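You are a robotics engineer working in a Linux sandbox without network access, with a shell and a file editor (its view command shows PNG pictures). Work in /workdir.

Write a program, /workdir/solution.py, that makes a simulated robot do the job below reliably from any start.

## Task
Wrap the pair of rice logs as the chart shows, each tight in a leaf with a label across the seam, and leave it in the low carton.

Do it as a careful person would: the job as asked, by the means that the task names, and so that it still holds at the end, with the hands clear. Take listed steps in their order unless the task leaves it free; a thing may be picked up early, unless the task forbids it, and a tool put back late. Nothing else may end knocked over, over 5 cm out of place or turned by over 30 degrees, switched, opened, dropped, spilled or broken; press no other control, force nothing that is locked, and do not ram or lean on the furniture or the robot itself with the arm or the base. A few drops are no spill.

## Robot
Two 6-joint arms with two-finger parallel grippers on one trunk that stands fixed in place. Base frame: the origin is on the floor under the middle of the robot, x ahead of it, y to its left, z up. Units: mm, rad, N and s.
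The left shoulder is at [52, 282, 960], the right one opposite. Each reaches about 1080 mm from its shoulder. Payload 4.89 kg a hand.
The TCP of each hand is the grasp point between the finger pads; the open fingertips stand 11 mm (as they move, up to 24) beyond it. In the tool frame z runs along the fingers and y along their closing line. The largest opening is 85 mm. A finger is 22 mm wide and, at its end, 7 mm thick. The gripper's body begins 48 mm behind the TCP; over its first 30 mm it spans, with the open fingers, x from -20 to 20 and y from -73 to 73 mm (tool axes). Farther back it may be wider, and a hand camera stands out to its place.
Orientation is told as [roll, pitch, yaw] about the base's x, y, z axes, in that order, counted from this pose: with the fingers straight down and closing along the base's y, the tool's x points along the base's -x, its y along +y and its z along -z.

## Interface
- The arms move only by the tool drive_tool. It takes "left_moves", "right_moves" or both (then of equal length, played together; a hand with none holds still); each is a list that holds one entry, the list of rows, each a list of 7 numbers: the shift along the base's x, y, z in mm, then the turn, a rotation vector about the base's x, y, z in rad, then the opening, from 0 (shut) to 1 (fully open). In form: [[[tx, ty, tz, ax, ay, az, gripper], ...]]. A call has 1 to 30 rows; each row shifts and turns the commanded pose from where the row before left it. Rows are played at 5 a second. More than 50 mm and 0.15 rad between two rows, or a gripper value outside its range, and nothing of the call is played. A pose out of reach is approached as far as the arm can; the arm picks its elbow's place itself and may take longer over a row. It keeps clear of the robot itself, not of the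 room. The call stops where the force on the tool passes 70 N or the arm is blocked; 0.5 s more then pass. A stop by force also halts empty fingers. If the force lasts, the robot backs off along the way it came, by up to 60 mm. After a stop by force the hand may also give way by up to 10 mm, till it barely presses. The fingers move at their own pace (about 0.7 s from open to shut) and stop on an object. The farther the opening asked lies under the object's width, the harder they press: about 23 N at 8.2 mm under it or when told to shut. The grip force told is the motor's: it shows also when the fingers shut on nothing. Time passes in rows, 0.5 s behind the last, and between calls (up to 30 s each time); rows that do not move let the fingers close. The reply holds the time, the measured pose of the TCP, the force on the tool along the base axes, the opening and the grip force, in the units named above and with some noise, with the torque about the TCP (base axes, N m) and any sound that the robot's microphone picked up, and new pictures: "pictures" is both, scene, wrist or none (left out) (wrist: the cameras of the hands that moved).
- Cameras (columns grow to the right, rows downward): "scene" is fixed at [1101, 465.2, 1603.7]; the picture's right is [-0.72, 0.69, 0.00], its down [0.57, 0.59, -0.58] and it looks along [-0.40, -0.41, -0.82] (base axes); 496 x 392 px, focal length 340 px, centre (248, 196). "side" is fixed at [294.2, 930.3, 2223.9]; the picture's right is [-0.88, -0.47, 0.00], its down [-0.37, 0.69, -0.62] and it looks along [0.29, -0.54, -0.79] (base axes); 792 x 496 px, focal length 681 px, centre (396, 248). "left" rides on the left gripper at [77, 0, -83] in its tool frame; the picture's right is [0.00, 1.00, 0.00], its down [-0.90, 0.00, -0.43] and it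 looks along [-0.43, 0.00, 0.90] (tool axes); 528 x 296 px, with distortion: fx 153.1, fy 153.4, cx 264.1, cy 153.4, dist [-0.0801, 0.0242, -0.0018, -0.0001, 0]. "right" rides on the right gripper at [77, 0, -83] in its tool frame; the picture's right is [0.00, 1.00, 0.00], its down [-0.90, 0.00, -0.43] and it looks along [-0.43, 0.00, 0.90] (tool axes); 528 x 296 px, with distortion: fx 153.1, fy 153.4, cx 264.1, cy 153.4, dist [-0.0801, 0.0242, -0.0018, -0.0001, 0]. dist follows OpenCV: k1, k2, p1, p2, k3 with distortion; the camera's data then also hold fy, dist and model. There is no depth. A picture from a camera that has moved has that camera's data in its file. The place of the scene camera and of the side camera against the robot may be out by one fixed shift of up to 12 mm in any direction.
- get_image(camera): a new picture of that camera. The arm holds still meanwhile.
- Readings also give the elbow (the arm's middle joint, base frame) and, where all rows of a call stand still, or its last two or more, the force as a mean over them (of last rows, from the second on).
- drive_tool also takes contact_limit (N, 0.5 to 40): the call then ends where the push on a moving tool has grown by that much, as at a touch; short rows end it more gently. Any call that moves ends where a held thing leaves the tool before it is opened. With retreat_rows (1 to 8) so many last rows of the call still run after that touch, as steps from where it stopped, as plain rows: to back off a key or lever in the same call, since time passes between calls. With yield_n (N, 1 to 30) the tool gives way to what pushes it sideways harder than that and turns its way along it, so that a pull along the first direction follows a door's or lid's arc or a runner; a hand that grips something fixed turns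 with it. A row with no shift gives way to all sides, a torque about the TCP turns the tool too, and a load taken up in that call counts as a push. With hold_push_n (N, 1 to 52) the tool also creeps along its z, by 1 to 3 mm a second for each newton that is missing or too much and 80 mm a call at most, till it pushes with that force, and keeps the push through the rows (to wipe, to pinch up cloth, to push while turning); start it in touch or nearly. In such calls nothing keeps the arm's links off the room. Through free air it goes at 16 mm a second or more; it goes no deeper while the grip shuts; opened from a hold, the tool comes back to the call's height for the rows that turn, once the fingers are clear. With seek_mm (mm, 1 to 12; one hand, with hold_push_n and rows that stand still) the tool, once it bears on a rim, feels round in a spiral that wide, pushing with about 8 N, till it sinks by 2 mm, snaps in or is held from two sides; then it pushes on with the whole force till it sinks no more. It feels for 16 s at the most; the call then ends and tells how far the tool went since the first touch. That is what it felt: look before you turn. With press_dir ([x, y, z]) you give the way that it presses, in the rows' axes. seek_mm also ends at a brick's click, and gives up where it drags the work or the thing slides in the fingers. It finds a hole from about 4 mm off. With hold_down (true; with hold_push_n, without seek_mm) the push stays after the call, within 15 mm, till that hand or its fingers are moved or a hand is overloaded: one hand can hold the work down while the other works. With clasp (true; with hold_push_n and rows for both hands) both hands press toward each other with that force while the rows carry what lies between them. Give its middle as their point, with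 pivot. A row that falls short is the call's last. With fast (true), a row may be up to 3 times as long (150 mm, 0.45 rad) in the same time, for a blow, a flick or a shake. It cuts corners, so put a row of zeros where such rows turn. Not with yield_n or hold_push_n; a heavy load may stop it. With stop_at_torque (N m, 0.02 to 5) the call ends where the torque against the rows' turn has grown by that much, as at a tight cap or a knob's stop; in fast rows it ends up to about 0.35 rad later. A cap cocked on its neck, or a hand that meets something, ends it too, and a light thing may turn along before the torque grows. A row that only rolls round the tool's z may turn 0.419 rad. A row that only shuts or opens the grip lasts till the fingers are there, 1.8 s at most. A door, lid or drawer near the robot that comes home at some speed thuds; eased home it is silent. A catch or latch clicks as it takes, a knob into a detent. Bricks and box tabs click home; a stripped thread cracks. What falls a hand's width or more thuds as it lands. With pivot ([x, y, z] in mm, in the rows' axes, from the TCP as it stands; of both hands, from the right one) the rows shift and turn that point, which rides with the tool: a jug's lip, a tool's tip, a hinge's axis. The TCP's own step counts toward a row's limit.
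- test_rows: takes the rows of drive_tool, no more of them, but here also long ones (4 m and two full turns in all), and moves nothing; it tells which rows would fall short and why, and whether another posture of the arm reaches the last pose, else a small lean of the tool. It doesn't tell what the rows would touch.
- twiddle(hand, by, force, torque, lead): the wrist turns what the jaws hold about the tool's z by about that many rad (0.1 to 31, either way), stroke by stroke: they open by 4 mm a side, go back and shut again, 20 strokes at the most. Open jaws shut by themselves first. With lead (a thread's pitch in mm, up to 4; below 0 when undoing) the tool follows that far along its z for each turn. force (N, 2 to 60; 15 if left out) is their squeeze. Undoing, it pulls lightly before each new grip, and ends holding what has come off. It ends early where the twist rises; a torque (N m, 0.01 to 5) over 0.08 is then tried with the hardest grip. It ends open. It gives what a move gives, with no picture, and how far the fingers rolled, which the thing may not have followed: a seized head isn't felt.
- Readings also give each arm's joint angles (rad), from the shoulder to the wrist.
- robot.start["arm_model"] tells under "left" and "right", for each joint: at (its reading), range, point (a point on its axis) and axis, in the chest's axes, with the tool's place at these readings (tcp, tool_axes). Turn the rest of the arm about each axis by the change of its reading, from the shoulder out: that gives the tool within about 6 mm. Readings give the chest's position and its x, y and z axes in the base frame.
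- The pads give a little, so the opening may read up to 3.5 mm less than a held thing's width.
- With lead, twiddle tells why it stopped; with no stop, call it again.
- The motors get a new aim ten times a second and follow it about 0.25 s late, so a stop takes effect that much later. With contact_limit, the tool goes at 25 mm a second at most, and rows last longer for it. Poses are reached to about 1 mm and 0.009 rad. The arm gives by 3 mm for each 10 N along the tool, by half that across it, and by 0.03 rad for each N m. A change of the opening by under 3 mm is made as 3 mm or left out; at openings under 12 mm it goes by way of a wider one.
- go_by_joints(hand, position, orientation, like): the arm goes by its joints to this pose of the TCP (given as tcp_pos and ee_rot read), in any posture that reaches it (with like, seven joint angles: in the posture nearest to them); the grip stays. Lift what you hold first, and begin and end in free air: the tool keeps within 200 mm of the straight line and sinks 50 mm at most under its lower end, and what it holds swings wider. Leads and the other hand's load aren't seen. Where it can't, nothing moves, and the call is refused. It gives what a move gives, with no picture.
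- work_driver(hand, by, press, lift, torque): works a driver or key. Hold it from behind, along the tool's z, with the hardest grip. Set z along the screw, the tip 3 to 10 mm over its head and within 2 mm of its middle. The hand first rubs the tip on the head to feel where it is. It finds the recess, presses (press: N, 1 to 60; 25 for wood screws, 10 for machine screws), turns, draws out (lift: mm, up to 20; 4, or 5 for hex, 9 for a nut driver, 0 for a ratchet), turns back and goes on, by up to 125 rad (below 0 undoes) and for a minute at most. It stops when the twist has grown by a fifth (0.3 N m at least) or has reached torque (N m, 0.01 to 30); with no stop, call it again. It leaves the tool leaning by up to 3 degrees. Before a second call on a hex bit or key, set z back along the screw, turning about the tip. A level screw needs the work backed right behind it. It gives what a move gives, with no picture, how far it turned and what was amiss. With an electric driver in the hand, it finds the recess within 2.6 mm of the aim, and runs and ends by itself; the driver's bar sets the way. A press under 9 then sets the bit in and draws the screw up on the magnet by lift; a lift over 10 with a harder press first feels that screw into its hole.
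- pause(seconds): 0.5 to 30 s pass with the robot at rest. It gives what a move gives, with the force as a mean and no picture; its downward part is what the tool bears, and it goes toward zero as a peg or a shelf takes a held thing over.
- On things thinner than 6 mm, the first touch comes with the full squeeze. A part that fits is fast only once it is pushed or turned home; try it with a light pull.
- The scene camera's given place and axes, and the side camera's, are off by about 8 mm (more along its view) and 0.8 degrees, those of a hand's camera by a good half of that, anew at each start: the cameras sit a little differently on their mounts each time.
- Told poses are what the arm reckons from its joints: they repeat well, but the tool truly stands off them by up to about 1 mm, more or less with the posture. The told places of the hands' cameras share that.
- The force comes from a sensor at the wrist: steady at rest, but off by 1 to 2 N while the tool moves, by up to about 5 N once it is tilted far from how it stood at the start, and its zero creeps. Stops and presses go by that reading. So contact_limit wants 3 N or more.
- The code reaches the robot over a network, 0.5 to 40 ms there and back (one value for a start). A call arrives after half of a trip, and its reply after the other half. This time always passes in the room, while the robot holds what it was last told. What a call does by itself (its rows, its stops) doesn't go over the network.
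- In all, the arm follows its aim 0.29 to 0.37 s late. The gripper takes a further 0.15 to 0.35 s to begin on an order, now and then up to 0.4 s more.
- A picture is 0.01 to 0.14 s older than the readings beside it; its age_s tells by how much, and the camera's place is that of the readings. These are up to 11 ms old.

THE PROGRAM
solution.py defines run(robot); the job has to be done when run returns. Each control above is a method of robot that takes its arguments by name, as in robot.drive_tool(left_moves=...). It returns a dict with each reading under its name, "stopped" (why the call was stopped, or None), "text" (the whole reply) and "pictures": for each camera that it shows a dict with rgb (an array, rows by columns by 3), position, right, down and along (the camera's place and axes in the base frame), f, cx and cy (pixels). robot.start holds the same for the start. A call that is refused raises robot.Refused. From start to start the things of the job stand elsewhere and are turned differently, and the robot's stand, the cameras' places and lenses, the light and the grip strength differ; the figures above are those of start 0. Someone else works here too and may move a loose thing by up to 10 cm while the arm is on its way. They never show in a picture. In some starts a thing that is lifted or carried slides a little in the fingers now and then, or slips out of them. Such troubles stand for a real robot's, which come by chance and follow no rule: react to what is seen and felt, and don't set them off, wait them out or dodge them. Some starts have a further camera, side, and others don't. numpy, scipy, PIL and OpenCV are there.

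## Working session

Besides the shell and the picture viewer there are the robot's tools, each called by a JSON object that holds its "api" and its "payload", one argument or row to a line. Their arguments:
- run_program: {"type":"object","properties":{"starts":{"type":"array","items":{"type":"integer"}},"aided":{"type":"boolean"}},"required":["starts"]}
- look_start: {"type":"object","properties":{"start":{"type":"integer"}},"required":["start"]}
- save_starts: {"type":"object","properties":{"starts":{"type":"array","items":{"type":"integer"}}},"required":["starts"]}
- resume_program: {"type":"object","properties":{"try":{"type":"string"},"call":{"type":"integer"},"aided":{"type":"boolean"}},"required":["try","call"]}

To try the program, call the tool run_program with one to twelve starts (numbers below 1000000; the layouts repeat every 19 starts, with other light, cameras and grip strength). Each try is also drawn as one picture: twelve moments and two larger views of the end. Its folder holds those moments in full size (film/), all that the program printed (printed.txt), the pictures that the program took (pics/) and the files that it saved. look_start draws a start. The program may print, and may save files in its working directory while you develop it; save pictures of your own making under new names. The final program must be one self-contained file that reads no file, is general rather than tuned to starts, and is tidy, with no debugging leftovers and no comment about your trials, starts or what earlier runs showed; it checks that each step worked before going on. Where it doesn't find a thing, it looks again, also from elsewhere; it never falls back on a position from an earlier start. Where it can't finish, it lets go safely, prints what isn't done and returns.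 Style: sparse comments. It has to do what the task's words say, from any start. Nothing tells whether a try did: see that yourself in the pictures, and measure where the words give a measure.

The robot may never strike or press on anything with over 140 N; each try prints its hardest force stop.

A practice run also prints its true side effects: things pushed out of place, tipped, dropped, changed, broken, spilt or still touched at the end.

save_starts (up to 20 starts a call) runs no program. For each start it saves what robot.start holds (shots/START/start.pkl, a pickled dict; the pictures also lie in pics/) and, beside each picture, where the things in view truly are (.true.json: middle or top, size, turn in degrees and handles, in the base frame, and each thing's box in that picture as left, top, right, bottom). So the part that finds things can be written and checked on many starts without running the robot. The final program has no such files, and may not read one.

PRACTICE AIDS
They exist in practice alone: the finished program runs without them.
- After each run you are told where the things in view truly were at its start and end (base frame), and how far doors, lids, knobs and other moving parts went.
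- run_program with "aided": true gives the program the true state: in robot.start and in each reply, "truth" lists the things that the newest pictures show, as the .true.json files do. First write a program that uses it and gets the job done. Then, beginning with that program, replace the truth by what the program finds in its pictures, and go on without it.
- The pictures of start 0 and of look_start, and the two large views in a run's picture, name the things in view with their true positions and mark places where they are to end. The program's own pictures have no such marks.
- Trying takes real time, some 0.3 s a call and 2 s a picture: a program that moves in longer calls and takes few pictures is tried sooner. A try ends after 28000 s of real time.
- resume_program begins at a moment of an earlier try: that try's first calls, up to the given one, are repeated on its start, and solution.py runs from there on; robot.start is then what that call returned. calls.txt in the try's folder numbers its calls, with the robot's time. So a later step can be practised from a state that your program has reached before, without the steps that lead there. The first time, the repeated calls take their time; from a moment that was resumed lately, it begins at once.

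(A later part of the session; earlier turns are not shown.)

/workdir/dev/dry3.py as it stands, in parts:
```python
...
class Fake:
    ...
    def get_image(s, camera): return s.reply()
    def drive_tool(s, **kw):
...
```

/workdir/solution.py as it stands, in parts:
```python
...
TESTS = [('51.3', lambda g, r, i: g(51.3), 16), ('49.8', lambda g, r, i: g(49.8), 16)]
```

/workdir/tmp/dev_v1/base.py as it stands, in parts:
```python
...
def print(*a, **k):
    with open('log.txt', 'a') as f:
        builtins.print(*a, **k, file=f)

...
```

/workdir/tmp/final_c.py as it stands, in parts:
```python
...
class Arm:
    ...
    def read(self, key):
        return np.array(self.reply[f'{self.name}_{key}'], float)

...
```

{"api": "resume_program", "payload": {
  "try": "059_start396",
  "call": 35
}}

```text
start 396: the program ran to its end; ended at 203 s after 103 calls; force stops 0; side effects: none; picture: runs/071_start396/film.png
truly, at the start (base frame, mm): low carton top [786.0, -337.0, 744.0], turned -80.0 degrees; long banana leaf middle [816.0, 67.0, 765.0], its own corners [[893.0, 112.0, 765.0], [730.0, 92.0, 765.0], [738.0, 23.0, 765.0], [902.0, 43.0, 765.0]], 100% lying open; long banana leaf middle [831.0, -52.0, 765.0], its own corners [[908.0, -7.0, 765.0], [744.0, -27.0, 765.0], [753.0, -97.0, 765.0], [917.0, -76.0, 765.0]], 100% lying open; sticky rice log middle [845.0, 281.0, 760.0], turned 3.0 degrees; sticky rice log middle [915.0, 285.0, 760.0], turned 3.0 degrees; sticky label middle [933.0, -334.0, 834.0], its own corners [[919.0, -352.0, 858.0], [947.0, -353.0, 858.0], [947.0, -315.0, 809.0], [919.0, -315.0, 809.0]], 71% lying open; sticky label middle [987.0, -334.0, 834.0], its own corners [[973.0, -353.0, 858.0], [1001.0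, -353.0, 858.0], [1001.0, -315.0, 809.0], [973.0, -315.0, 809.0]], 71% lying open; low carton middle [786.0, -337.0, 760.0], turned -80.0 degrees; small blue tray middle [880.0, 283.0, 745.0], turned -87.0 degrees; wrapping board middle [851.0, 11.0, 752.0], turned -83.0 degrees; label holder middle [960.0, -265.0, 791.0], turned 0.0 degrees
truly, at the end (base frame, mm): low carton top [786.0, -337.0, 744.0], turned -80.0 degrees; long banana leaf middle [816.0, 67.0, 765.0], its own corners [[893.0, 112.0, 765.0], [730.0, 92.0, 765.0], [738.0, 23.0, 765.0], [902.0, 43.0, 765.0]], 100% lying open; long banana leaf middle [831.0, -52.0, 765.0], its own corners [[908.0, -7.0, 765.0], [744.0, -27.0, 765.0], [753.0, -97.0, 765.0], [917.0, -76.0, 765.0]], 100% lying open; sticky rice log middle [844.0, 283.0, 760.0], turned 4.0 degrees; sticky rice log middle [915.0, 285.0, 760.0], turned 5.0 degrees; sticky label middle [933.0, -334.0, 834.0], its own corners [[919.0, -352.0, 858.0], [947.0, -353.0, 858.0], [947.0, -315.0, 809.0], [919.0, -315.0, 809.0]], 71% lying open; sticky label middle [987.0, -334.0, 834.0], its own corners [[973.0, -353.0, 858.0], [1001.0, -353.0, 858.0], [1001.0, -315.0, 809.0], [973.0, -315.0, 809.0]], 71% lying open; small blue tray middle [879.0, 283.0, 745.0], turned -87.0 degrees; wrapping board middle [851.0, 11.0, 752.0], turned -83.0 degrees; low carton middle [786.0, -337.0, 760.0], turned -80.0 degrees; wrapping chart middle [1171.0, 37.0, 873.0], turned -90.0 degrees
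51.3 2.0:54.8/14>54.8/15 2.2:54.5/12>54.5/12 2.0:54.1/10>54.1/10 1.9:54.1/10>54.1/11 1.8:54.1/10>54.1/10 2.3:54.1/11>54.1/10 2.0:54.1/10>54.1/11 2.0:54.1/11>54.1/10 2.0:54.1/10>54.1/10 2.0:54.1/11>54.1/10 2.1:54.1/10>54.1/10 2.0:54.1/11>54.1/11 2.0:54.1/10>54.1/10 2.1:54.1/10>54.1/11 2.0:54.1/11>54.1/10 1.8:54.1/10>54.1/10
49.8 2.2:53.5/17>53.5/17 2.0:53.5/18>53.5/18 1.8:53.5/17>53.5/18 2.0:53.5/17>53.5/18 2.0:53.1/17>53.5/18 2.0:53.5/18>53.5/18 2.0:53.1/18>53.1/18 2.0:53.5/18>53.5/18 2.1:53.5/18>53.5/17 1.9:53.1/17>53.1/18 1.9:53.5/18>53.5/18 2.0:53.5/18>53.5/18 2.1:53.5/18>53.5/18 1.8:53.1/17>53.1/18 2.0:53.1/18>53.1/18 2.0:53.1/18>53.1/18
```

```bash
cd /workdir && cat > tmp/grips.py <<'E'
import numpy as np, time
def run(robot):
    def grip(o, d=0): return robot.drive_tool(left_moves=[[[d,0,0,0,0,0,o/85]]])
    def move(v, a=0, o=72): return robot.drive_tool(left_moves=[[[*map(float, np.array(v)/4),0,0,float(a/4),o/85]]*4])
    def series(name, shut, n):
        out = []
        for i in range(n):
            t0 = grip(72)['t']; r = shut(grip, robot, i); b = robot.pause(seconds=0.7)
            out.append('%.1f:%.1f/%.0f' % (r['t'] - t0, r['left_gripper_width'], r['left_gripper_force']) + ('>%.1f/%.0f' % (b['left_gripper_width'], b['left_gripper_force']) if abs(b['left_gripper_force'] - r['left_gripper_force']) > 3 else ''))
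            if r['stopped'] or b['left_gripper_width'] + b['left_gripper_force'] / 5 < 55.6: break
        print(name, ' '.join(out))
    series(*TESTS[0])
    grip(72); r = move((0, 0, 40))
    logs = sorted((t for t in robot.get_image(camera='left')['truth'] if 'log' in t['name'] and 'centre' in t), key=lambda t: np.linalg.norm(np.array(t['centre'][:2]) - r['left_tcp_pos'][:2]))
    move(np.array(logs[-1]['centre']) - logs[0]['centre'], np.radians((logs[-1]['yaw'] - logs[0]['yaw'] + 90) % 180 - 90)); move((0, 0, -40))
    series(*TESTS[1])
    grip(72); move((0, 0, 40))
E
cp tmp/grips.py solution.py; echo "TESTS = [('51.2', lambda g, r, i: g(51.2), 24), ('52.8', lambda g, r, i: g(52.8), 20)]" >> solution.py
for d in 034_start314 032_start308 034_start318; do python3 - <<E
import json
t=[json.loads(l) for l in open('runs/$d/trace.txt')]
i=[k for k,r in enumerate(t) if r[1][:3]==['grip','clamp','lay_log']][0]
tt=t[i-1][2]
print('$d', [l.split()[0] for l in open('runs/$d/calls.txt') if abs(float(l.split()[1])-tt)<0.06], t[i-1][1], t[i-1][7])
E
done
```

```text
034_start314 ['32'] ['feel', 'lay_log', 'make_bed'] 72.4
032_start308 ['32'] ['feel', 'lay_log', 'make_bed'] 72.5
034_start318 ['32'] ['feel', 'lay_log', 'make_bed'] 72.4
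```

{"api": "resume_program", "payload": {
  "try": "034_start314",
  "call": 32,
  "aided": true
}}

```text
start 314: the program ran to its end; ended at 180 s after 82 calls; force stops 0; side effects: wr rice broken; picture: runs/072_start314/film.png
truly, at the start (base frame, mm): low carton top [764.0, -139.0, 744.0], turned -90.0 degrees; long banana leaf middle [836.0, 236.0, 765.0], its own corners [[913.0, 282.0, 765.0], [749.0, 261.0, 765.0], [758.0, 191.0, 765.0], [922.0, 212.0, 765.0]], 100% lying open; long banana leaf middle [851.0, 117.0, 765.0], its own corners [[928.0, 162.0, 765.0], [765.0, 142.0, 765.0], [774.0, 72.0, 765.0], [937.0, 93.0, 765.0]], 100% lying open; sticky rice log middle [773.0, 450.0, 760.0], turned 9.0 degrees; sticky rice log middle [843.0, 460.0, 760.0], turned 9.0 degrees; sticky label middle [919.0, -151.0, 834.0], its own corners [[902.0, -167.0, 858.0], [929.0, -173.0, 858.0], [936.0, -136.0, 809.0], [909.0, -131.0, 809.0]], 69% lying open; sticky label middle [972.0, -162.0, 834.0], its own corners [[955.0, -178.0, 858.0], [982.0, -183.0, 858.0], [989.0, -146.0, 809.0], [962.0, -141.0, 809.0]], 71% lying open; low carton middle [764.0, -139.0, 760.0], turned -90.0 degrees; small blue tray middle [808.0, 455.0, 745.0], turned -81.0 degrees; wrapping board middle [871.0, 180.0, 752.0], turned -83.0 degrees
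truly, at the end (base frame, mm): low carton top [764.0, -139.0, 744.0], turned -90.0 degrees; long banana leaf middle [836.0, 236.0, 765.0], its own corners [[913.0, 282.0, 765.0], [749.0, 261.0, 765.0], [758.0, 191.0, 765.0], [922.0, 212.0, 765.0]], 100% lying open; long banana leaf middle [851.0, 117.0, 765.0], its own corners [[928.0, 162.0, 765.0], [765.0, 142.0, 765.0], [774.0, 72.0, 765.0], [937.0, 93.0, 765.0]], 100% lying open; sticky rice log middle [774.0, 452.0, 760.0], turned 10.0 degrees; sticky rice log middle [843.0, 461.0, 760.0], turned 9.0 degrees; sticky label middle [919.0, -151.0, 834.0], its own corners [[902.0, -167.0, 858.0], [929.0, -173.0, 858.0], [936.0, -136.0, 809.0], [909.0, -131.0, 809.0]], 69% lying open; sticky label middle [972.0, -162.0, 834.0], its own corners [[955.0, -178.0, 858.0], [982.0, -183.0, 858.0], [989.0, -146.0, 809.0], [962.0, -141.0, 809.0]], 71% lying open; small blue tray middle [808.0, 456.0, 745.0], turned -81.0 degrees; wrapping board middle [871.0, 180.0, 752.0], turned -83.0 degrees; wrapping chart middle [1142.0, 319.0, 873.0], turned -81.0 degrees; low carton middle [764.0, -139.0, 760.0], turned -90.0 degrees
51.2 2.3:54.5/16 2.2:54.0/13 2.1:54.0/13 2.4:54.0/13 2.1:54.0/14 2.2:54.0/12 1.5:53.6/14 2.0:54.0/13 2.0:54.0/11 2.2:53.6/12 2.1:54.0/13 1.5:53.6/14 2.2:53.6/13 2.0:54.0/14 2.2:53.6/15 1.9:54.0/12 2.2:53.6/12 2.1:54.0/12 2.2:54.0/12 2.1:53.6/12 1.5:53.6/14 2.2:53.6/14 2.1:53.6/14 2.2:53.6/13
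52.8 2.5:54.5/0
```

{"api": "resume_program", "payload": {
  "try": "032_start308",
  "call": 32,
  "aided": true
}}

```text
start 308: the program ran to its end; ended at 257 s after 139 calls; force stops 0; side effects: none; picture: runs/073_start308/film.png
truly, at the start (base frame, mm): low carton top [740.0, -290.0, 744.0], turned -78.0 degrees; long banana leaf middle [806.0, 43.0, 765.0], its own corners [[893.0, 64.0, 765.0], [730.0, 91.0, 765.0], [719.0, 22.0, 765.0], [882.0, -5.0, 765.0]], 100% lying open; long banana leaf middle [786.0, -76.0, 765.0], its own corners [[873.0, -55.0, 765.0], [711.0, -27.0, 765.0], [699.0, -96.0, 765.0], [862.0, -124.0, 765.0]], 100% lying open; sticky rice log middle [825.0, 235.0, 760.0], turned 5.0 degrees; sticky rice log middle [895.0, 241.0, 760.0], turned 5.0 degrees; sticky label middle [939.0, -347.0, 834.0], its own corners [[924.0, -365.0, 858.0], [952.0, -367.0, 858.0], [955.0, -330.0, 809.0], [927.0, -328.0, 809.0]], 70% lying open; sticky label middle [993.0, -351.0, 834.0], its own corners [[978.0, -369.0, 858.0], [1006.0, -371.0, 858.0], [1009.0, -334.0, 809.0], [981.0, -332.0, 809.0]], 70% lying open; small blue tray middle [860.0, 238.0, 745.0], turned -85.0 degrees; low carton middle [740.0, -290.0, 760.0], turned -78.0 degrees; wrapping board middle [823.0, -21.0, 752.0], turned -100.0 degrees
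truly, at the end (base frame, mm): low carton top [740.0, -290.0, 744.0], turned -78.0 degrees; long banana leaf middle [806.0, 43.0, 765.0], its own corners [[893.0, 64.0, 765.0], [730.0, 91.0, 765.0], [719.0, 22.0, 765.0], [882.0, -5.0, 765.0]], 100% lying open; long banana leaf middle [786.0, -76.0, 765.0], its own corners [[873.0, -55.0, 765.0], [711.0, -27.0, 765.0], [699.0, -96.0, 765.0], [862.0, -124.0, 765.0]], 100% lying open; sticky rice log middle [824.0, 238.0, 760.0], turned 6.0 degrees; sticky rice log middle [895.0, 242.0, 760.0], turned 5.0 degrees; sticky label middle [939.0, -347.0, 834.0], its own corners [[924.0, -365.0, 858.0], [952.0, -367.0, 858.0], [955.0, -330.0, 809.0], [927.0, -328.0, 809.0]], 70% lying open; sticky label middle [993.0, -351.0, 834.0], its own corners [[978.0, -369.0, 858.0], [1006.0, -371.0, 858.0], [1009.0, -334.0, 809.0], [981.0, -332.0, 809.0]], 70% lying open; small blue tray middle [860.0, 239.0, 745.0], turned -85.0 degrees; wrapping chart middle [1174.0, 231.0, 873.0], turned -92.0 degrees; wrapping board middle [823.0, -21.0, 752.0], turned -100.0 degrees; low carton middle [740.0, -290.0, 760.0], turned -78.0 degrees
51.2 2.0:54.5/16 2.0:54.5/14 2.0:54.5/12 2.2:54.5/12 2.1:54.5/12 2.1:54.5/12 2.1:54.5/12 2.0:54.5/12 2.2:54.0/13 1.4:54.0/13 1.9:54.5/12 2.1:54.5/12 2.1:54.5/12 2.1:54.5/12 2.1:54.5/12 1.3:54.0/15 1.9:54.5/12 2.1:54.5/13 2.1:54.5/12 2.1:54.5/11 1.7:54.0/13 2.0:54.5/13 1.4:54.0/14 2.1:54.5/12
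52.8 1.9:55.2/10 1.9:55.2/9 1.9:55.2/9 1.8:55.2/10 2.0:55.2/9 2.3:55.2/10 2.0:55.2/9 2.1:55.2/9 2.1:55.2/9 1.9:55.2/9 2.1:55.2/9 1.9:55.2/10 1.9:55.2/9 2.1:55.2/9 2.1:55.2/9 2.0:55.2/10 2.0:55.2/9 1.9:55.2/9 2.1:55.2/10 1.9:55.2/10
```

```bash
cd /workdir && cat > tmp/grips2.py <<'E'
import numpy as np, time, os
rng = np.random.default_rng(int.from_bytes(os.urandom(4), 'little'))
def run(robot):
    def grip(o, d=0): return robot.drive_tool(left_moves=[[[0,d,0,0,0,0,o/85]]])
    def move(v, a=0, o=72): return robot.drive_tool(left_moves=[[[*map(float, np.array(v)/4),0,0,float(a/4),o/85]]*4])
    def series():
        out = []
        for i in range(5):
            t0 = grip(72, (3 if i % 2 else -3) if i else 0)['t']; time.sleep(rng.uniform(0, 0.3)); r = grip(CMD); b = robot.pause(seconds=0.7)
            out.append('%.1f:%.1f/%.0f' % (r['t'] - t0, r['left_gripper_width'], r['left_gripper_force']) + ('>%.1f/%.0f' % (b['left_gripper_width'], b['left_gripper_force']) if abs(b['left_gripper_force'] - r['left_gripper_force']) > 3 else '') + ('STOP' if r['stopped'] else ''))
        print(CMD, ' '.join(out))
    series()
    grip(72); r = move((0, 0, 40))
    logs = sorted((t for t in robot.get_image(camera='left')['truth'] if 'log' in t['name'] and 'centre' in t), key=lambda t: np.linalg.norm(np.array(t['centre'][:2]) - r['left_tcp_pos'][:2]))
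    move(np.array(logs[-1]['centre']) - logs[0]['centre'] + (0, 2, 0), np.radians((logs[-1]['yaw'] - logs[0]['yaw'] + 90) % 180 - 90)); move((0, 0, -40))
    series()
    grip(72); move((0, 0, 40))
E
cp tmp/grips2.py solution.py; echo "CMD = 51.2" >> solution.py
```

```text
(no output)
```

{"api": "resume_program", "payload": {
  "try": "034_start314",
  "call": 32,
  "aided": true
}}

```text
start 314: the program ran to its end; ended at 115 s after 37 calls; force stops 0; side effects: none; picture: runs/074_start314/film.png
truly, at the start (base frame, mm): low carton top [764.0, -139.0, 744.0], turned -90.0 degrees; long banana leaf middle [836.0, 236.0, 765.0], its own corners [[913.0, 282.0, 765.0], [749.0, 261.0, 765.0], [758.0, 191.0, 765.0], [922.0, 212.0, 765.0]], 100% lying open; long banana leaf middle [851.0, 117.0, 765.0], its own corners [[928.0, 162.0, 765.0], [765.0, 142.0, 765.0], [774.0, 72.0, 765.0], [937.0, 93.0, 765.0]], 100% lying open; sticky rice log middle [773.0, 450.0, 760.0], turned 9.0 degrees; sticky rice log middle [843.0, 460.0, 760.0], turned 9.0 degrees; sticky label middle [919.0, -151.0, 834.0], its own corners [[902.0, -167.0, 858.0], [929.0, -173.0, 858.0], [936.0, -136.0, 809.0], [909.0, -131.0, 809.0]], 69% lying open; sticky label middle [972.0, -162.0, 834.0], its own corners [[955.0, -178.0, 858.0], [982.0, -183.0, 858.0], [989.0, -146.0, 809.0], [962.0, -141.0, 809.0]], 71% lying open; low carton middle [764.0, -139.0, 760.0], turned -90.0 degrees; small blue tray middle [808.0, 455.0, 745.0], turned -81.0 degrees; wrapping board middle [871.0, 180.0, 752.0], turned -83.0 degrees
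truly, at the end (base frame, mm): low carton top [764.0, -139.0, 744.0], turned -90.0 degrees; long banana leaf middle [836.0, 236.0, 765.0], its own corners [[913.0, 282.0, 765.0], [749.0, 261.0, 765.0], [758.0, 191.0, 765.0], [922.0, 212.0, 765.0]], 100% lying open; long banana leaf middle [851.0, 117.0, 765.0], its own corners [[928.0, 162.0, 765.0], [765.0, 142.0, 765.0], [774.0, 72.0, 765.0], [937.0, 93.0, 765.0]], 100% lying open; sticky rice log middle [773.0, 452.0, 760.0], turned 11.0 degrees; sticky rice log middle [842.0, 464.0, 760.0], turned 8.0 degrees; sticky label middle [919.0, -151.0, 834.0], its own corners [[902.0, -167.0, 858.0], [929.0, -173.0, 858.0], [936.0, -136.0, 809.0], [909.0, -131.0, 809.0]], 69% lying open; sticky label middle [972.0, -162.0, 834.0], its own corners [[955.0, -178.0, 858.0], [982.0, -183.0, 858.0], [989.0, -146.0, 809.0], [962.0, -141.0, 809.0]], 71% lying open; small blue tray middle [808.0, 457.0, 745.0], turned -81.0 degrees; wrapping board middle [871.0, 180.0, 752.0], turned -83.0 degrees; wrapping chart middle [1142.0, 319.0, 873.0], turned -81.0 degrees; low carton middle [764.0, -139.0, 760.0], turned -90.0 degrees
51.2 2.4:54.0/16 2.2:54.0/12 2.4:54.0/13 2.8:54.0/14 2.6:54.0/13
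51.2 2.6:53.2/9 2.3:53.2/10 2.4:53.2/11 2.8:53.2/9 2.4:53.2/9
```

{"api": "resume_program", "payload": {
  "try": "034_start314",
  "call": 32,
  "aided": true
}}

```text
start 314: the program ran to its end; ended at 113 s after 37 calls; force stops 0; side effects: wr rice broken; picture: runs/075_start314/film.png
truly, at the start (base frame, mm): low carton top [764.0, -139.0, 744.0], turned -90.0 degrees; long banana leaf middle [836.0, 236.0, 765.0], its own corners [[913.0, 282.0, 765.0], [749.0, 261.0, 765.0], [758.0, 191.0, 765.0], [922.0, 212.0, 765.0]], 100% lying open; long banana leaf middle [851.0, 117.0, 765.0], its own corners [[928.0, 162.0, 765.0], [765.0, 142.0, 765.0], [774.0, 72.0, 765.0], [937.0, 93.0, 765.0]], 100% lying open; sticky rice log middle [773.0, 450.0, 760.0], turned 9.0 degrees; sticky rice log middle [843.0, 460.0, 760.0], turned 9.0 degrees; sticky label middle [919.0, -151.0, 834.0], its own corners [[902.0, -167.0, 858.0], [929.0, -173.0, 858.0], [936.0, -136.0, 809.0], [909.0, -131.0, 809.0]], 69% lying open; sticky label middle [972.0, -162.0, 834.0], its own corners [[955.0, -178.0, 858.0], [982.0, -183.0, 858.0], [989.0, -146.0, 809.0], [962.0, -141.0, 809.0]], 71% lying open; low carton middle [764.0, -139.0, 760.0], turned -90.0 degrees; small blue tray middle [808.0, 455.0, 745.0], turned -81.0 degrees; wrapping board middle [871.0, 180.0, 752.0], turned -83.0 degrees
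truly, at the end (base frame, mm): low carton top [764.0, -139.0, 744.0], turned -90.0 degrees; long banana leaf middle [836.0, 236.0, 765.0], its own corners [[913.0, 282.0, 765.0], [749.0, 261.0, 765.0], [758.0, 191.0, 765.0], [922.0, 212.0, 765.0]], 100% lying open; long banana leaf middle [851.0, 117.0, 765.0], its own corners [[928.0, 162.0, 765.0], [765.0, 142.0, 765.0], [774.0, 72.0, 765.0], [937.0, 93.0, 765.0]], 100% lying open; sticky rice log middle [773.0, 452.0, 760.0], turned 10.0 degrees; sticky rice log middle [842.0, 464.0, 760.0], turned 9.0 degrees; sticky label middle [919.0, -151.0, 834.0], its own corners [[902.0, -167.0, 858.0], [929.0, -173.0, 858.0], [936.0, -136.0, 809.0], [909.0, -131.0, 809.0]], 69% lying open; sticky label middle [972.0, -162.0, 834.0], its own corners [[955.0, -178.0, 858.0], [982.0, -183.0, 858.0], [989.0, -146.0, 809.0], [962.0, -141.0, 809.0]], 71% lying open; small blue tray middle [808.0, 457.0, 745.0], turned -81.0 degrees; wrapping board middle [871.0, 180.0, 752.0], turned -83.0 degrees; wrapping chart middle [1142.0, 319.0, 873.0], turned -81.0 degrees; low carton middle [764.0, -139.0, 760.0], turned -90.0 degrees
51.2 2.6:54.0/16 2.3:54.0/12 2.3:54.0/12 2.7:54.0/13 2.6:54.0/13
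51.2 2.4:53.2/11 2.4:51.2/0STOP 1.8:51.7/0 1.7:51.7/0 1.7:51.7/0
```

{"api": "resume_program", "payload": {
  "try": "059_start396",
  "call": 35,
  "aided": true
}}

```text
start 396: the program ran to its end; ended at 107 s after 37 calls; force stops 0; side effects: none; picture: runs/076_start396/film.png
truly, at the start (base frame, mm): low carton top [786.0, -337.0, 744.0], turned -80.0 degrees; long banana leaf middle [816.0, 67.0, 765.0], its own corners [[893.0, 112.0, 765.0], [730.0, 92.0, 765.0], [738.0, 23.0, 765.0], [902.0, 43.0, 765.0]], 100% lying open; long banana leaf middle [831.0, -52.0, 765.0], its own corners [[908.0, -7.0, 765.0], [744.0, -27.0, 765.0], [753.0, -97.0, 765.0], [917.0, -76.0, 765.0]], 100% lying open; sticky rice log middle [845.0, 281.0, 760.0], turned 3.0 degrees; sticky rice log middle [915.0, 285.0, 760.0], turned 3.0 degrees; sticky label middle [933.0, -334.0, 834.0], its own corners [[919.0, -352.0, 858.0], [947.0, -353.0, 858.0], [947.0, -315.0, 809.0], [919.0, -315.0, 809.0]], 71% lying open; sticky label middle [987.0, -334.0, 834.0], its own corners [[973.0, -353.0, 858.0], [1001.0, -353.0, 858.0], [1001.0, -315.0, 809.0], [973.0, -315.0, 809.0]], 71% lying open; low carton middle [786.0, -337.0, 760.0], turned -80.0 degrees; small blue tray middle [880.0, 283.0, 745.0], turned -87.0 degrees; wrapping board middle [851.0, 11.0, 752.0], turned -83.0 degrees; label holder middle [960.0, -265.0, 791.0], turned 0.0 degrees
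truly, at the end (base frame, mm): low carton top [786.0, -337.0, 744.0], turned -80.0 degrees; long banana leaf middle [816.0, 67.0, 765.0], its own corners [[893.0, 112.0, 765.0], [730.0, 92.0, 765.0], [738.0, 23.0, 765.0], [902.0, 43.0, 765.0]], 100% lying open; long banana leaf middle [831.0, -52.0, 765.0], its own corners [[908.0, -7.0, 765.0], [744.0, -27.0, 765.0], [753.0, -97.0, 765.0], [917.0, -76.0, 765.0]], 100% lying open; sticky rice log middle [843.0, 282.0, 760.0], turned 4.0 degrees; sticky rice log middle [915.0, 287.0, 760.0], turned 2.0 degrees; sticky label middle [933.0, -334.0, 834.0], its own corners [[919.0, -352.0, 858.0], [947.0, -353.0, 858.0], [947.0, -315.0, 809.0], [919.0, -315.0, 809.0]], 71% lying open; sticky label middle [987.0, -334.0, 834.0], its own corners [[973.0, -353.0, 858.0], [1001.0, -353.0, 858.0], [1001.0, -315.0, 809.0], [973.0, -315.0, 809.0]], 71% lying open; small blue tray middle [880.0, 282.0, 745.0], turned -87.0 degrees; wrapping board middle [851.0, 11.0, 752.0], turned -83.0 degrees; low carton middle [786.0, -337.0, 760.0], turned -80.0 degrees; wrapping chart middle [1171.0, 37.0, 873.0], turned -90.0 degrees
51.2 2.1:54.1/15 2.1:54.1/13 2.1:54.1/11 2.0:53.5/10 2.1:53.5/10
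51.2 2.1:54.5/18 1.4:54.1/18 2.4:54.5/16 2.5:54.5/16 2.2:54.5/16
```

{"api": "resume_program", "payload": {
  "try": "059_start396",
  "call": 35,
  "aided": true
}}

```text
start 396: the program ran to its end; ended at 109 s after 37 calls; force stops 0; side effects: none; picture: runs/077_start396/film.png
truly, at the start (base frame, mm): low carton top [786.0, -337.0, 744.0], turned -80.0 degrees; long banana leaf middle [816.0, 67.0, 765.0], its own corners [[893.0, 112.0, 765.0], [730.0, 92.0, 765.0], [738.0, 23.0, 765.0], [902.0, 43.0, 765.0]], 100% lying open; long banana leaf middle [831.0, -52.0, 765.0], its own corners [[908.0, -7.0, 765.0], [744.0, -27.0, 765.0], [753.0, -97.0, 765.0], [917.0, -76.0, 765.0]], 100% lying open; sticky rice log middle [845.0, 281.0, 760.0], turned 3.0 degrees; sticky rice log middle [915.0, 285.0, 760.0], turned 3.0 degrees; sticky label middle [933.0, -334.0, 834.0], its own corners [[919.0, -352.0, 858.0], [947.0, -353.0, 858.0], [947.0, -315.0, 809.0], [919.0, -315.0, 809.0]], 71% lying open; sticky label middle [987.0, -334.0, 834.0], its own corners [[973.0, -353.0, 858.0], [1001.0, -353.0, 858.0], [1001.0, -315.0, 809.0], [973.0, -315.0, 809.0]], 71% lying open; low carton middle [786.0, -337.0, 760.0], turned -80.0 degrees; small blue tray middle [880.0, 283.0, 745.0], turned -87.0 degrees; wrapping board middle [851.0, 11.0, 752.0], turned -83.0 degrees; label holder middle [960.0, -265.0, 791.0], turned 0.0 degrees
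truly, at the end (base frame, mm): low carton top [786.0, -337.0, 744.0], turned -80.0 degrees; long banana leaf middle [816.0, 67.0, 765.0], its own corners [[893.0, 112.0, 765.0], [730.0, 92.0, 765.0], [738.0, 23.0, 765.0], [902.0, 43.0, 765.0]], 100% lying open; long banana leaf middle [831.0, -52.0, 765.0], its own corners [[908.0, -7.0, 765.0], [744.0, -27.0, 765.0], [753.0, -97.0, 765.0], [917.0, -76.0, 765.0]], 100% lying open; sticky rice log middle [842.0, 283.0, 760.0], turned 5.0 degrees; sticky rice log middle [914.0, 289.0, 760.0], turned 2.0 degrees; sticky label middle [933.0, -334.0, 834.0], its own corners [[919.0, -352.0, 858.0], [947.0, -353.0, 858.0], [947.0, -315.0, 809.0], [919.0, -315.0, 809.0]], 71% lying open; sticky label middle [987.0, -334.0, 834.0], its own corners [[973.0, -353.0, 858.0], [1001.0, -353.0, 858.0], [1001.0, -315.0, 809.0], [973.0, -315.0, 809.0]], 71% lying open; small blue tray middle [879.0, 285.0, 745.0], turned -87.0 degrees; wrapping board middle [851.0, 11.0, 752.0], turned -83.0 degrees; low carton middle [786.0, -337.0, 760.0], turned -80.0 degrees; wrapping chart middle [1171.0, 37.0, 873.0], turned -90.0 degrees
51.2 2.1:54.1/15 2.3:54.1/13 1.9:53.5/11 2.2:53.5/12 2.5:53.5/11
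51.2 2.2:54.5/15 2.5:54.5/16 2.5:54.5/16 2.3:54.1/13 2.2:54.1/13
```

```bash
cd /workdir && python3 - <<'E'
import json,glob,re
for f in sorted(glob.glob('runs/*/trace.txt')):
    src=open(f.replace('trace.txt','solution.py')).read()
    m=re.findall(r"arm\.clamp\(([^)]*)\); self.note\('log'", src)
    prev=None; out=[]; side=[]
    for l in open(f):
        r=json.loads(l)
        if r[1][:3]==['grip','clamp','lay_log']:
            out.append('%.1f:%.1f/%.0f%s'%(r[2]-prev[2],r[7],r[8],'S' if r[9] else ''))
        if r[1][:2]==['grip','clamp'] and r[1][2] in('take','fold','carry'): side.append((r[7],r[8]))
        prev=r
    if len(side)>8 and f[5:8]>='032': print(f[5:17],m,' '.join(out),'| side w %.1f-%.1f g %.0f-%.0f'%(min(s[0] for s in side),max(s[0] for s in side),min(s[1] for s in side),max(s[1] for s in side)))
E
```

```text
032_start304 ['54, 62'] 1.3:56.5/5 1.3:56.5/6 | side w 34.8-37.2 g 7-15
032_start305 ['54, 62'] 1.3:56.0/5 1.5:56.0/4 | side w 34.7-37.3 g 8-16
032_start306 ['54, 62'] 2.3:55.5/5 2.2:56.1/5 | side w 34.8-37.2 g 7-16
032_start307 ['54, 62'] 1.2:56.0/5 1.2:56.0/6 | side w 34.8-37.1 g 5-16
032_start308 ['54, 62'] 2.3:54.5/0S 1.3:54.5/2 1.4:54.8/1 1.2:54.8/1 1.2:54.8/2 1.2:56.0/5 | side w 34.8-37.2 g 8-21
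032_start309 ['54, 62'] 1.3:56.7/4 1.2:56.4/4 | side w 34.8-37.5 g 4-9
032_start310 ['54, 62'] 1.5:56.4/4 1.3:56.4/5 | side w 34.6-37.6 g 4-12
032_start311 ['54, 62'] 2.2:56.4/6 2.2:56.4/6 | side w 34.7-37.5 g 7-18
032_start312 ['54, 62'] 1.2:56.3/4 1.3:56.3/4 | side w 34.7-37.6 g 3-12
032_start313 ['54, 62'] 1.4:56.0/6 1.3:56.0/6 | side w 34.7-37.6 g 8-18
034_start211 ['54, 62'] 1.3:56.2/5 1.3:55.4/6 | side w 34.9-36.7 g 5-21
034_start314 ['54, 62'] 1.6:51.2/23 1.2:54.5/1 2.0:53.6/0S 1.3:54.0/0 1.5:51.7/1 1.3:54.5/0 1.6:50.8/5 2.6:56.8/1S 1.8:53.2/12 | side w 34.9-36.8 g 10-26
034_start315 ['54, 62'] 1.2:56.0/5 1.5:55.7/5 | side w 34.7-36.8 g 7-18
034_start317 ['54, 62'] 1.3:55.8/7 1.3:56.4/6 | side w 34.7-36.7 g 4-17
034_start318 ['54, 62'] 1.5:52.4/22 1.3:55.7/7 | side w 27.9-37.2 g 0-18
034_start319 ['54, 62'] 1.5:56.4/4 1.3:56.4/6 | side w 35.1-37.7 g 4-12
034_start320 ['54, 62'] 1.2:56.4/5 1.3:56.4/4 | side w 34.6-37.6 g 4-12
034_start321 ['54, 62'] 1.4:56.0/4 1.2:56.0/5 | side w 34.8-37.2 g 6-14
034_start322 ['54, 62'] 1.2:55.9/5 1.2:55.9/5 | side w 34.8-37.4 g 8-17
040_start323 ['52.8, 49.8'] 2.0:55.6/7 2.1:55.6/7 | side w 34.8-37.2 g 6-14
040_start324 ['52.8, 49.8'] 1.3:55.6/7 1.3:55.6/7 | side w 34.8-37.2 g 7-16
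040_start326 ['52.8, 49.8'] 2.0:55.2/8 1.9:55.6/8 | side w 32.0-44.0 g 0-15
040_start329 ['52.8, 49.8'] 2.1:55.7/10 2.1:55.7/11 | side w 34.7-36.8 g 10-22
040_start333 ['52.8, 49.8'] 2.0:55.7/7 1.5:55.7/6 | side w 34.9-37.8 g 4-16
040_start335 ['52.8, 49.8'] 1.3:53.1/0 1.1:63.2/0 1.3:50.4/0 1.3:60.5/0 2.2:55.2/7 1.5:55.7/6 | side w 34.7-37.5 g 6-14
040_start337 ['52.8, 49.8'] 1.5:55.7/8 1.3:55.3/9 | side w 34.4-37.2 g 5-21
040_start338 ['52.8, 49.8'] 2.0:55.6/7 2.1:55.6/6 | side w 34.8-37.6 g 4-13
049_start344 ['52.8, 49.8'] 1.3:55.6/6 1.5:53.2/0 1.3:63.3/0 1.3:50.0/0 1.3:59.8/0 1.5:55.6/7 | side w 34.6-37.1 g 7-16
049_start346 ['52.8, 49.8'] 1.2:56.0/7 1.5:55.7/7 | side w 34.8-37.6 g 6-14
049_start347 ['52.8, 49.8'] 1.9:55.6/7 2.1:55.6/7 | side w 34.8-37.6 g 5-13
049_start349 ['52.8, 49.8'] 2.1:55.2/9 | side w 34.9-36.8 g 7-22
049_start350 ['52.8, 49.8'] 1.9:55.5/9 2.1:55.2/8 | side w 34.8-37.6 g 6-16
049_start351 ['52.8, 49.8'] 1.9:55.6/9 1.9:55.6/9 1.5:55.6/8 | side w 34.8-37.2 g 5-17
049_start353 ['52.8, 49.8'] 2.0:55.5/9 1.9:55.5/8 | side w 34.8-37.5 g 5-15
049_start355 ['52.8, 49.8'] 1.5:55.5/5 1.5:55.5/6 | side w 35.0-37.6 g 5-12
049_start358 ['52.8, 49.8'] 1.8:55.4/6 2.0:55.4/8 | side w 34.9-37.4 g 4-12
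049_start359 ['52.8, 49.8'] 2.0:55.6/7 2.2:55.6/7 | side w 34.8-37.2 g 4-14
049_start360 ['52.8, 49.8'] 2.0:55.5/7 1.5:55.5/7 | side w 35.0-37.6 g 4-13
053_start349 ['52.8, 49.8']  | side w 36.0-59.2 g 18-40
```

```bash
cd /workdir && cat > tmp/grips3.py <<'E'
import numpy as np, time, os
rng = np.random.default_rng(int.from_bytes(os.urandom(4), 'little'))
def run(robot):
    def rows(*rs, **k): return robot.drive_tool(left_moves=[[[float(x),0,float(z),0,0,0,float(o)/85] for x, z, o in rs]], **k)
    def grip(o): return rows((0, 0, o))
    def move(v, a=0, o=72): return robot.drive_tool(left_moves=[[[*map(float, np.array(v)/4),0,0,float(a/4),o/85]]*4])
    styles = dict(
        plain=lambda o: grip(o),
        moving=lambda o: rows(*[(1.2 * (-1) ** i, 0, o) for i in range(6)]),
        ramp=lambda o: rows(*[(0, 0, x) for x in np.linspace(o + 8, o, 9)]),
        moveramp=lambda o: rows(*[(1.2 * (-1) ** i, 0, x) for i, x in enumerate(np.linspace(o + 9, o, 10))]),
        near=lambda o: (grip(o + 3.2), grip(o))[1],
    )
    def series(names):
        L, out = 58, []
        for name in names:
            t0 = grip(72)['t']; time.sleep(rng.uniform(0, 0.3)); r = styles[name](L - UNDER); b = robot.pause(seconds=1.5)
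            dent = b['left_gripper_force'] < 1.6
            out.append('%s %.1f:%.1f/%.0f>%.1f/%.1f%s' % (name, r['t'] - t0, r['left_gripper_width'], r['left_gripper_force'], b['left_gripper_width'], b['left_gripper_force'], ' DENT' if dent else ''))
            if dent: L -= 2.8
            if L < 53: break
        print(' | '.join(out))
    series(NAMES[0])
    grip(72); r = move((0, 0, 40))
    logs = sorted((t for t in robot.get_image(camera='left')['truth'] if 'log' in t['name'] and 'centre' in t), key=lambda t: np.linalg.norm(np.array(t['centre'][:2]) - r['left_tcp_pos'][:2]))
    move(np.array(logs[-1]['centre']) - logs[0]['centre'], np.radians((logs[-1]['yaw'] - logs[0]['yaw'] + 90) % 180 - 90)); move((0, 0, -40))
    series(NAMES[1])
    grip(72); move((0, 0, 40))
E
cp tmp/grips3.py solution.py; echo "UNDER = 2.6; NAMES = [['moving'] * 6 + ['plain'] * 3, ['moveramp'] * 6 + ['plain'] * 3]" >> solution.py
```

```text
(no output)
```

{"api": "resume_program", "payload": {
  "try": "059_start396",
  "call": 35,
  "aided": true
}}

```text
start 396: the program ran to its end; ended at 158 s after 61 calls; force stops 0; side effects: none; picture: runs/078_start396/film.png
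truly, at the start (base frame, mm): low carton top [786.0, -337.0, 744.0], turned -80.0 degrees; long banana leaf middle [816.0, 67.0, 765.0], its own corners [[893.0, 112.0, 765.0], [730.0, 92.0, 765.0], [738.0, 23.0, 765.0], [902.0, 43.0, 765.0]], 100% lying open; long banana leaf middle [831.0, -52.0, 765.0], its own corners [[908.0, -7.0, 765.0], [744.0, -27.0, 765.0], [753.0, -97.0, 765.0], [917.0, -76.0, 765.0]], 100% lying open; sticky rice log middle [845.0, 281.0, 760.0], turned 3.0 degrees; sticky rice log middle [915.0, 285.0, 760.0], turned 3.0 degrees; sticky label middle [933.0, -334.0, 834.0], its own corners [[919.0, -352.0, 858.0], [947.0, -353.0, 858.0], [947.0, -315.0, 809.0], [919.0, -315.0, 809.0]], 71% lying open; sticky label middle [987.0, -334.0, 834.0], its own corners [[973.0, -353.0, 858.0], [1001.0, -353.0, 858.0], [1001.0, -315.0, 809.0], [973.0, -315.0, 809.0]], 71% lying open; low carton middle [786.0, -337.0, 760.0], turned -80.0 degrees; small blue tray middle [880.0, 283.0, 745.0], turned -87.0 degrees; wrapping board middle [851.0, 11.0, 752.0], turned -83.0 degrees; label holder middle [960.0, -265.0, 791.0], turned 0.0 degrees
truly, at the end (base frame, mm): low carton top [786.0, -337.0, 744.0], turned -80.0 degrees; long banana leaf middle [816.0, 67.0, 765.0], its own corners [[893.0, 112.0, 765.0], [730.0, 92.0, 765.0], [738.0, 23.0, 765.0], [902.0, 43.0, 765.0]], 100% lying open; long banana leaf middle [831.0, -52.0, 765.0], its own corners [[908.0, -7.0, 765.0], [744.0, -27.0, 765.0], [753.0, -97.0, 765.0], [917.0, -76.0, 765.0]], 100% lying open; sticky rice log middle [841.0, 282.0, 760.0], turned 4.0 degrees; sticky rice log middle [910.0, 285.0, 760.0], turned 3.0 degrees; sticky label middle [933.0, -334.0, 834.0],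 its own corners [[919.0, -352.0, 858.0], [947.0, -353.0, 858.0], [947.0, -315.0, 809.0], [919.0, -315.0, 809.0]], 71% lying open; sticky label middle [987.0, -334.0, 834.0], its own corners [[973.0, -353.0, 858.0], [1001.0, -353.0, 858.0], [1001.0, -315.0, 809.0], [973.0, -315.0, 809.0]], 71% lying open; small blue tray middle [879.0, 283.0, 745.0], turned -87.0 degrees; wrapping board middle [851.0, 11.0, 752.0], turned -83.0 degrees; low carton middle [786.0, -337.0, 760.0], turned -80.0 degrees; wrapping chart middle [1171.0, 37.0, 873.0], turned -90.0 degrees
moving 2.0:56.4/4>56.4/3.7 | moving 2.0:56.4/4>56.4/3.7 | moving 1.9:56.4/4>56.4/3.9 | moving 2.1:56.4/4>56.4/3.9 | moving 1.9:56.4/3>56.4/4.2 | moving 1.9:56.4/4>56.4/3.5 | plain 1.4:56.4/4>56.4/3.7 | plain 1.4:56.4/3>56.4/3.9 | plain 1.6:56.4/4>56.4/3.7
moveramp 2.8:56.1/5>56.1/5.2 | moveramp 2.9:56.1/4>56.1/4.4 | moveramp 2.8:56.1/4>56.1/5.6 | moveramp 3.2:56.4/3>56.4/3.6 | moveramp 2.7:56.4/5>56.1/4.8 | moveramp 3.5:56.1/5>56.1/5.2 | plain 1.5:56.1/5>56.1/4.8 | plain 1.7:56.1/6>56.1/5.6 | plain 1.5:56.4/3>56.4/3.3
```

```bash
cd /workdir && cat > solution.py <<'E'
import numpy as np, time, os
rng = np.random.default_rng(1)
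def run(robot):
    sign = [1]
    def rows(n, o):
        out = []
        for i in range(n):
            sign[0] *= -1; out.append([1.1 * sign[0], 0, 0, 0, 0, 0, o / 85])
        return robot.drive_tool(left_moves=[out])
    def grip(o): return robot.drive_tool(left_moves=[[[0, 0, 0, 0, 0, 0, o / 85]]])
    f = lambda r: '%.1f/%.0f' % (r['left_gripper_width'], r['left_gripper_force'])
    for o in (50, 47.3, 45.5):
        for n in (1, 2, 3):
            out = []
            for i in range(7):
                t0 = grip(66)['t']; time.sleep(rng.uniform(0, 0.1))
                a = rows(n, o); b = rows(1, o); c = rows(1, o)
                out.append('[%.1f %s %s %s]' % (a['t'] - t0, f(a), f(b), f(c)))
            print(o, ' '.join(out))
E
```

```text
(no output)
```

{"api": "resume_program", "payload": {
  "try": "059_start396",
  "call": 37
}}

```text
start 396: the program ran to its end; ended at 329 s after 252 calls; force stops 0; side effects: wr rice broken; wr rice is still touched; picture: runs/079_start396/film.png
truly, at the start (base frame, mm): low carton top [786.0, -337.0, 744.0], turned -80.0 degrees; long banana leaf middle [816.0, 67.0, 765.0], its own corners [[893.0, 112.0, 765.0], [730.0, 92.0, 765.0], [738.0, 23.0, 765.0], [902.0, 43.0, 765.0]], 100% lying open; long banana leaf middle [831.0, -52.0, 765.0], its own corners [[908.0, -7.0, 765.0], [744.0, -27.0, 765.0], [753.0, -97.0, 765.0], [917.0, -76.0, 765.0]], 100% lying open; sticky rice log middle [845.0, 281.0, 760.0], turned 3.0 degrees; sticky rice log middle [915.0, 285.0, 760.0], turned 3.0 degrees; sticky label middle [933.0, -334.0, 834.0], its own corners [[919.0, -352.0, 858.0], [947.0, -353.0, 858.0], [947.0, -315.0, 809.0], [919.0, -315.0, 809.0]], 71% lying open; sticky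 label middle [987.0, -334.0, 834.0], its own corners [[973.0, -353.0, 858.0], [1001.0, -353.0, 858.0], [1001.0, -315.0, 809.0], [973.0, -315.0, 809.0]], 71% lying open; low carton middle [786.0, -337.0, 760.0], turned -80.0 degrees; small blue tray middle [880.0, 283.0, 745.0], turned -87.0 degrees; wrapping board middle [851.0, 11.0, 752.0], turned -83.0 degrees; label holder middle [960.0, -265.0, 791.0], turned 0.0 degrees
truly, at the end (base frame, mm): low carton top [786.0, -337.0, 744.0], turned -80.0 degrees; long banana leaf middle [816.0, 67.0, 765.0], its own corners [[893.0, 112.0, 765.0], [730.0, 92.0, 765.0], [738.0, 23.0, 765.0], [902.0, 43.0, 765.0]], 100% lying open; long banana leaf middle [831.0, -52.0, 765.0], its own corners [[908.0, -7.0, 765.0], [744.0, -27.0, 765.0], [753.0, -97.0, 765.0], [917.0, -76.0, 765.0]], 100% lying open; sticky rice log middle [837.0, 282.0, 761.0], turned 4.0 degrees; sticky rice log middle [913.0, 285.0, 760.0], turned 3.0 degrees; sticky label middle [933.0, -334.0, 834.0], its own corners [[919.0, -352.0, 858.0], [947.0, -353.0, 858.0], [947.0, -315.0, 809.0], [919.0, -315.0, 809.0]], 71% lying open; sticky label middle [987.0, -334.0, 834.0], its own corners [[973.0, -353.0, 858.0], [1001.0, -353.0, 858.0], [1001.0, -315.0, 809.0], [973.0, -315.0, 809.0]], 71% lying open; small blue tray middle [878.0, 282.0, 745.0], turned -87.0 degrees; wrapping board middle [851.0, 11.0, 752.0], turned -83.0 degrees; low carton middle [786.0, -337.0, 760.0], turned -80.0 degrees; wrapping chart middle [1171.0, 37.0, 873.0], turned -90.0 degrees
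50 [1.5 51.5/6 51.5/6 51.5/7] [1.5 51.2/8 51.2/8 51.2/8] [1.4 51.5/5 51.5/6 51.5/6] [1.5 51.5/7 51.5/7 51.5/7] [1.4 51.5/5 51.5/6 51.5/6] [1.4 51.5/5 50.8/8 50.8/8] [1.5 51.2/2 54.1/0 52.1/0]
50 [1.7 49.5/6 49.5/6 50.2/5] [1.7 53.5/0 50.5/1 50.5/1] [1.7 50.5/1 50.5/0 50.5/1] [1.1 50.8/0 50.8/1 50.8/1] [1.1 50.8/0 50.8/0 50.8/0] [1.1 50.2/2 50.2/1 50.2/2] [1.1 50.5/0 50.5/0 50.5/0]
50 [1.3 50.5/1 50.5/1 50.5/0] [1.3 50.8/1 50.8/1 50.8/1] [1.2 50.8/0 50.8/0 50.8/0] [1.3 50.2/1 50.2/1 50.2/1] [1.3 50.5/1 50.5/1 50.5/1] [1.3 50.5/1 50.5/0 50.5/1] [1.3 50.5/1 50.8/1 50.8/0]
47.3 [1.5 45.9/30 48.5/6 48.5/4] [1.4 48.5/4 48.5/4 48.5/4] [1.5 48.5/4 48.5/4 48.5/3] [1.5 48.5/4 48.5/4 48.5/4] [1.5 48.5/4 48.5/3 48.5/4] [1.5 48.5/4 48.5/4 48.5/4] [1.5 48.5/4 48.5/4 48.5/4]
47.3 [1.6 48.5/4 48.5/4 48.5/4] [1.1 48.5/4 48.5/4 48.5/4] [1.1 48.5/4 48.5/3 48.5/4] [1.7 48.5/3 48.5/4 48.5/4] [1.7 48.5/4 48.5/4 48.5/3] [1.1 48.5/4 48.5/4 48.5/4] [1.1 48.5/4 48.5/4 48.5/4]
47.3 [1.3 48.5/4 48.5/3 48.5/4] [1.2 48.5/4 48.5/4 48.5/4] [1.3 48.5/4 48.5/4 48.5/4] [1.3 48.5/4 48.5/4 48.5/4] [1.2 48.5/4 48.5/4 48.5/4] [1.3 48.5/4 48.5/4 48.5/4] [1.3 48.5/4 48.5/4 48.5/4]
45.5 [1.5 46.9/13 47.5/6 47.5/6] [1.4 47.2/9 47.2/10 47.2/9] [1.5 46.9/14 47.2/6 47.2/5] [1.5 46.9/3 47.2/8 46.9/5] [1.4 46.9/7 46.9/7 46.9/7] [1.5 46.9/5 46.9/5 46.9/5] [1.4 46.9/6 46.9/6 46.9/5]
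45.5 [1.7 46.9/5 46.9/5 46.9/6] [1.1 46.9/5 46.9/4 46.9/4] [1.3 45.2/27 47.2/5 46.5/7] [1.6 46.5/6 46.5/6 46.5/6] [1.7 46.5/6 46.5/6 46.5/6] [1.6 46.9/4 46.9/5 46.9/5] [1.6 46.9/4 46.9/4 46.9/4]
45.5 [1.3 46.9/4 46.9/4 46.9/4] [1.3 46.5/6 46.5/6 46.5/6] [1.3 46.5/6 46.5/6 46.5/6] [1.2 46.9/4 46.9/4 46.9/5] [1.2 46.9/4 46.9/4 46.9/4] [1.2 46.9/4 46.9/4 46.9/5] [1.3 46.5/7 46.5/6 46.5/6]
```

```bash
cd /workdir && cp tmp/grips3.py solution.py; echo "UNDER = 2.6; NAMES = [['plain'] * 14, ['plain'] * 14]" >> solution.py; sed -i "s/out.append('%s %.1f:%.1f\/%.0f>%.1f\/%.1f%s' % (name, r\['t'\] - t0, r\['left_gripper_width'\], r\['left_gripper_force'\], /out.append('%s %.1f:%.0f>%.1f\/%.1f%s' % (name[0], r['t'] - t0, r['left_gripper_force'], /" solution.py tmp/grips3.py; grep -n "out.append" solution.py | cut -c1-120
```

```text
19:            out.append('%s %.1f:%.0f>%.1f/%.1f%s' % (name[0], r['t'] - t0, r['left_gripper_force'], b['left_gripper_w
```

{"api": "resume_program", "payload": {
  "try": "034_start314",
  "call": 32,
  "aided": true
}}

```text
start 314: the program ran to its end; ended at 199 s after 91 calls; force stops 0; side effects: none; picture: runs/080_start314/film.png
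truly, at the start (base frame, mm): low carton top [764.0, -139.0, 744.0], turned -90.0 degrees; long banana leaf middle [836.0, 236.0, 765.0], its own corners [[913.0, 282.0, 765.0], [749.0, 261.0, 765.0], [758.0, 191.0, 765.0], [922.0, 212.0, 765.0]], 100% lying open; long banana leaf middle [851.0, 117.0, 765.0], its own corners [[928.0, 162.0, 765.0], [765.0, 142.0, 765.0], [774.0, 72.0, 765.0], [937.0, 93.0, 765.0]], 100% lying open; sticky rice log middle [773.0, 450.0, 760.0], turned 9.0 degrees; sticky rice log middle [843.0, 460.0, 760.0], turned 9.0 degrees; sticky label middle [919.0, -151.0, 834.0], its own corners [[902.0, -167.0, 858.0], [929.0, -173.0, 858.0], [936.0, -136.0, 809.0], [909.0, -131.0, 809.0]], 69% lying open; sticky label middle [972.0, -162.0, 834.0], its own corners [[955.0, -178.0, 858.0], [982.0, -183.0, 858.0], [989.0, -146.0, 809.0], [962.0, -141.0, 809.0]], 71% lying open; low carton middle [764.0, -139.0, 760.0], turned -90.0 degrees; small blue tray middle [808.0, 455.0, 745.0], turned -81.0 degrees; wrapping board middle [871.0, 180.0, 752.0], turned -83.0 degrees
truly, at the end (base frame, mm): low carton top [764.0, -139.0, 744.0], turned -90.0 degrees; long banana leaf middle [836.0, 236.0, 765.0], its own corners [[913.0, 282.0, 765.0], [749.0, 261.0, 765.0], [758.0, 191.0, 765.0], [922.0, 212.0, 765.0]], 100% lying open; long banana leaf middle [851.0, 117.0, 765.0], its own corners [[928.0, 162.0, 765.0], [765.0, 142.0, 765.0], [774.0, 72.0, 765.0], [937.0, 93.0, 765.0]], 100% lying open; sticky rice log middle [772.0, 452.0, 760.0], turned 10.0 degrees; sticky rice log middle [842.0, 461.0, 760.0], turned 9.0 degrees; sticky label middle [919.0, -151.0, 834.0], its own corners [[902.0, -167.0, 858.0], [929.0, -173.0, 858.0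], [936.0, -136.0, 809.0], [909.0, -131.0, 809.0]], 69% lying open; sticky label middle [972.0, -162.0, 834.0], its own corners [[955.0, -178.0, 858.0], [982.0, -183.0, 858.0], [989.0, -146.0, 809.0], [962.0, -141.0, 809.0]], 71% lying open; small blue tray middle [808.0, 456.0, 745.0], turned -81.0 degrees; wrapping board middle [871.0, 180.0, 752.0], turned -83.0 degrees; wrapping chart middle [1142.0, 319.0, 873.0], turned -81.0 degrees; low carton middle [764.0, -139.0, 760.0], turned -90.0 degrees
p 1.5:4>56.4/3.3 | p 1.7:4>56.4/3.2 | p 1.4:4>56.4/3.5 | p 1.3:4>56.4/4.1 | p 1.4:3>56.4/4.3 | p 1.3:3>56.4/3.6 | p 1.8:3>56.4/3.7 | p 1.6:4>56.4/3.8 | p 1.7:4>56.4/3.8 | p 1.4:4>56.4/3.7 | p 1.2:4>56.4/3.4 | p 1.6:4>56.4/3.6 | p 1.4:4>56.4/3.8 | p 1.5:3>56.4/4.0
p 1.4:3>56.4/4.2 | p 1.6:3>56.4/3.8 | p 1.5:4>56.4/3.2 | p 1.8:3>56.4/4.3 | p 1.7:4>56.4/3.0 | p 1.3:4>56.4/3.4 | p 1.4:4>56.4/4.4 | p 1.4:4>56.4/4.1 | p 1.4:4>56.4/3.4 | p 1.6:4>56.4/4.5 | p 1.4:4>56.4/3.6 | p 1.6:4>56.4/4.6 | p 1.5:4>56.4/3.9 | p 1.3:4>56.4/3.8
```

```bash
cd /workdir && python3 - <<'E'
s=open('tmp/grips3.py').read()
s=s.replace("r = styles[name](L - UNDER)","o = L - rng.uniform(*UNDER); r = styles[name](o)")
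s=s.replace("out.append('%s %.1f:%.0f>%.1f/%.1f%s' % (name[0], r['t'] - t0, r['left_gripper_force'], b['left_gripper_width'], b['left_gripper_force'], ","out.append('%.1f:%.1f/%.0f%s' % (o, b['left_gripper_width'], b['left_gripper_force'], ")
s=s.replace("' | '.join","' '.join").replace("seconds=1.5","seconds=0.8")
open('tmp/grips4.py','w').write(s)
open('solution.py','w').write(s+"UNDER = (1.9, 3.6); NAMES = [['plain'] * 24, ['plain'] * 24]\n")
E
```

```text
(no output)
```

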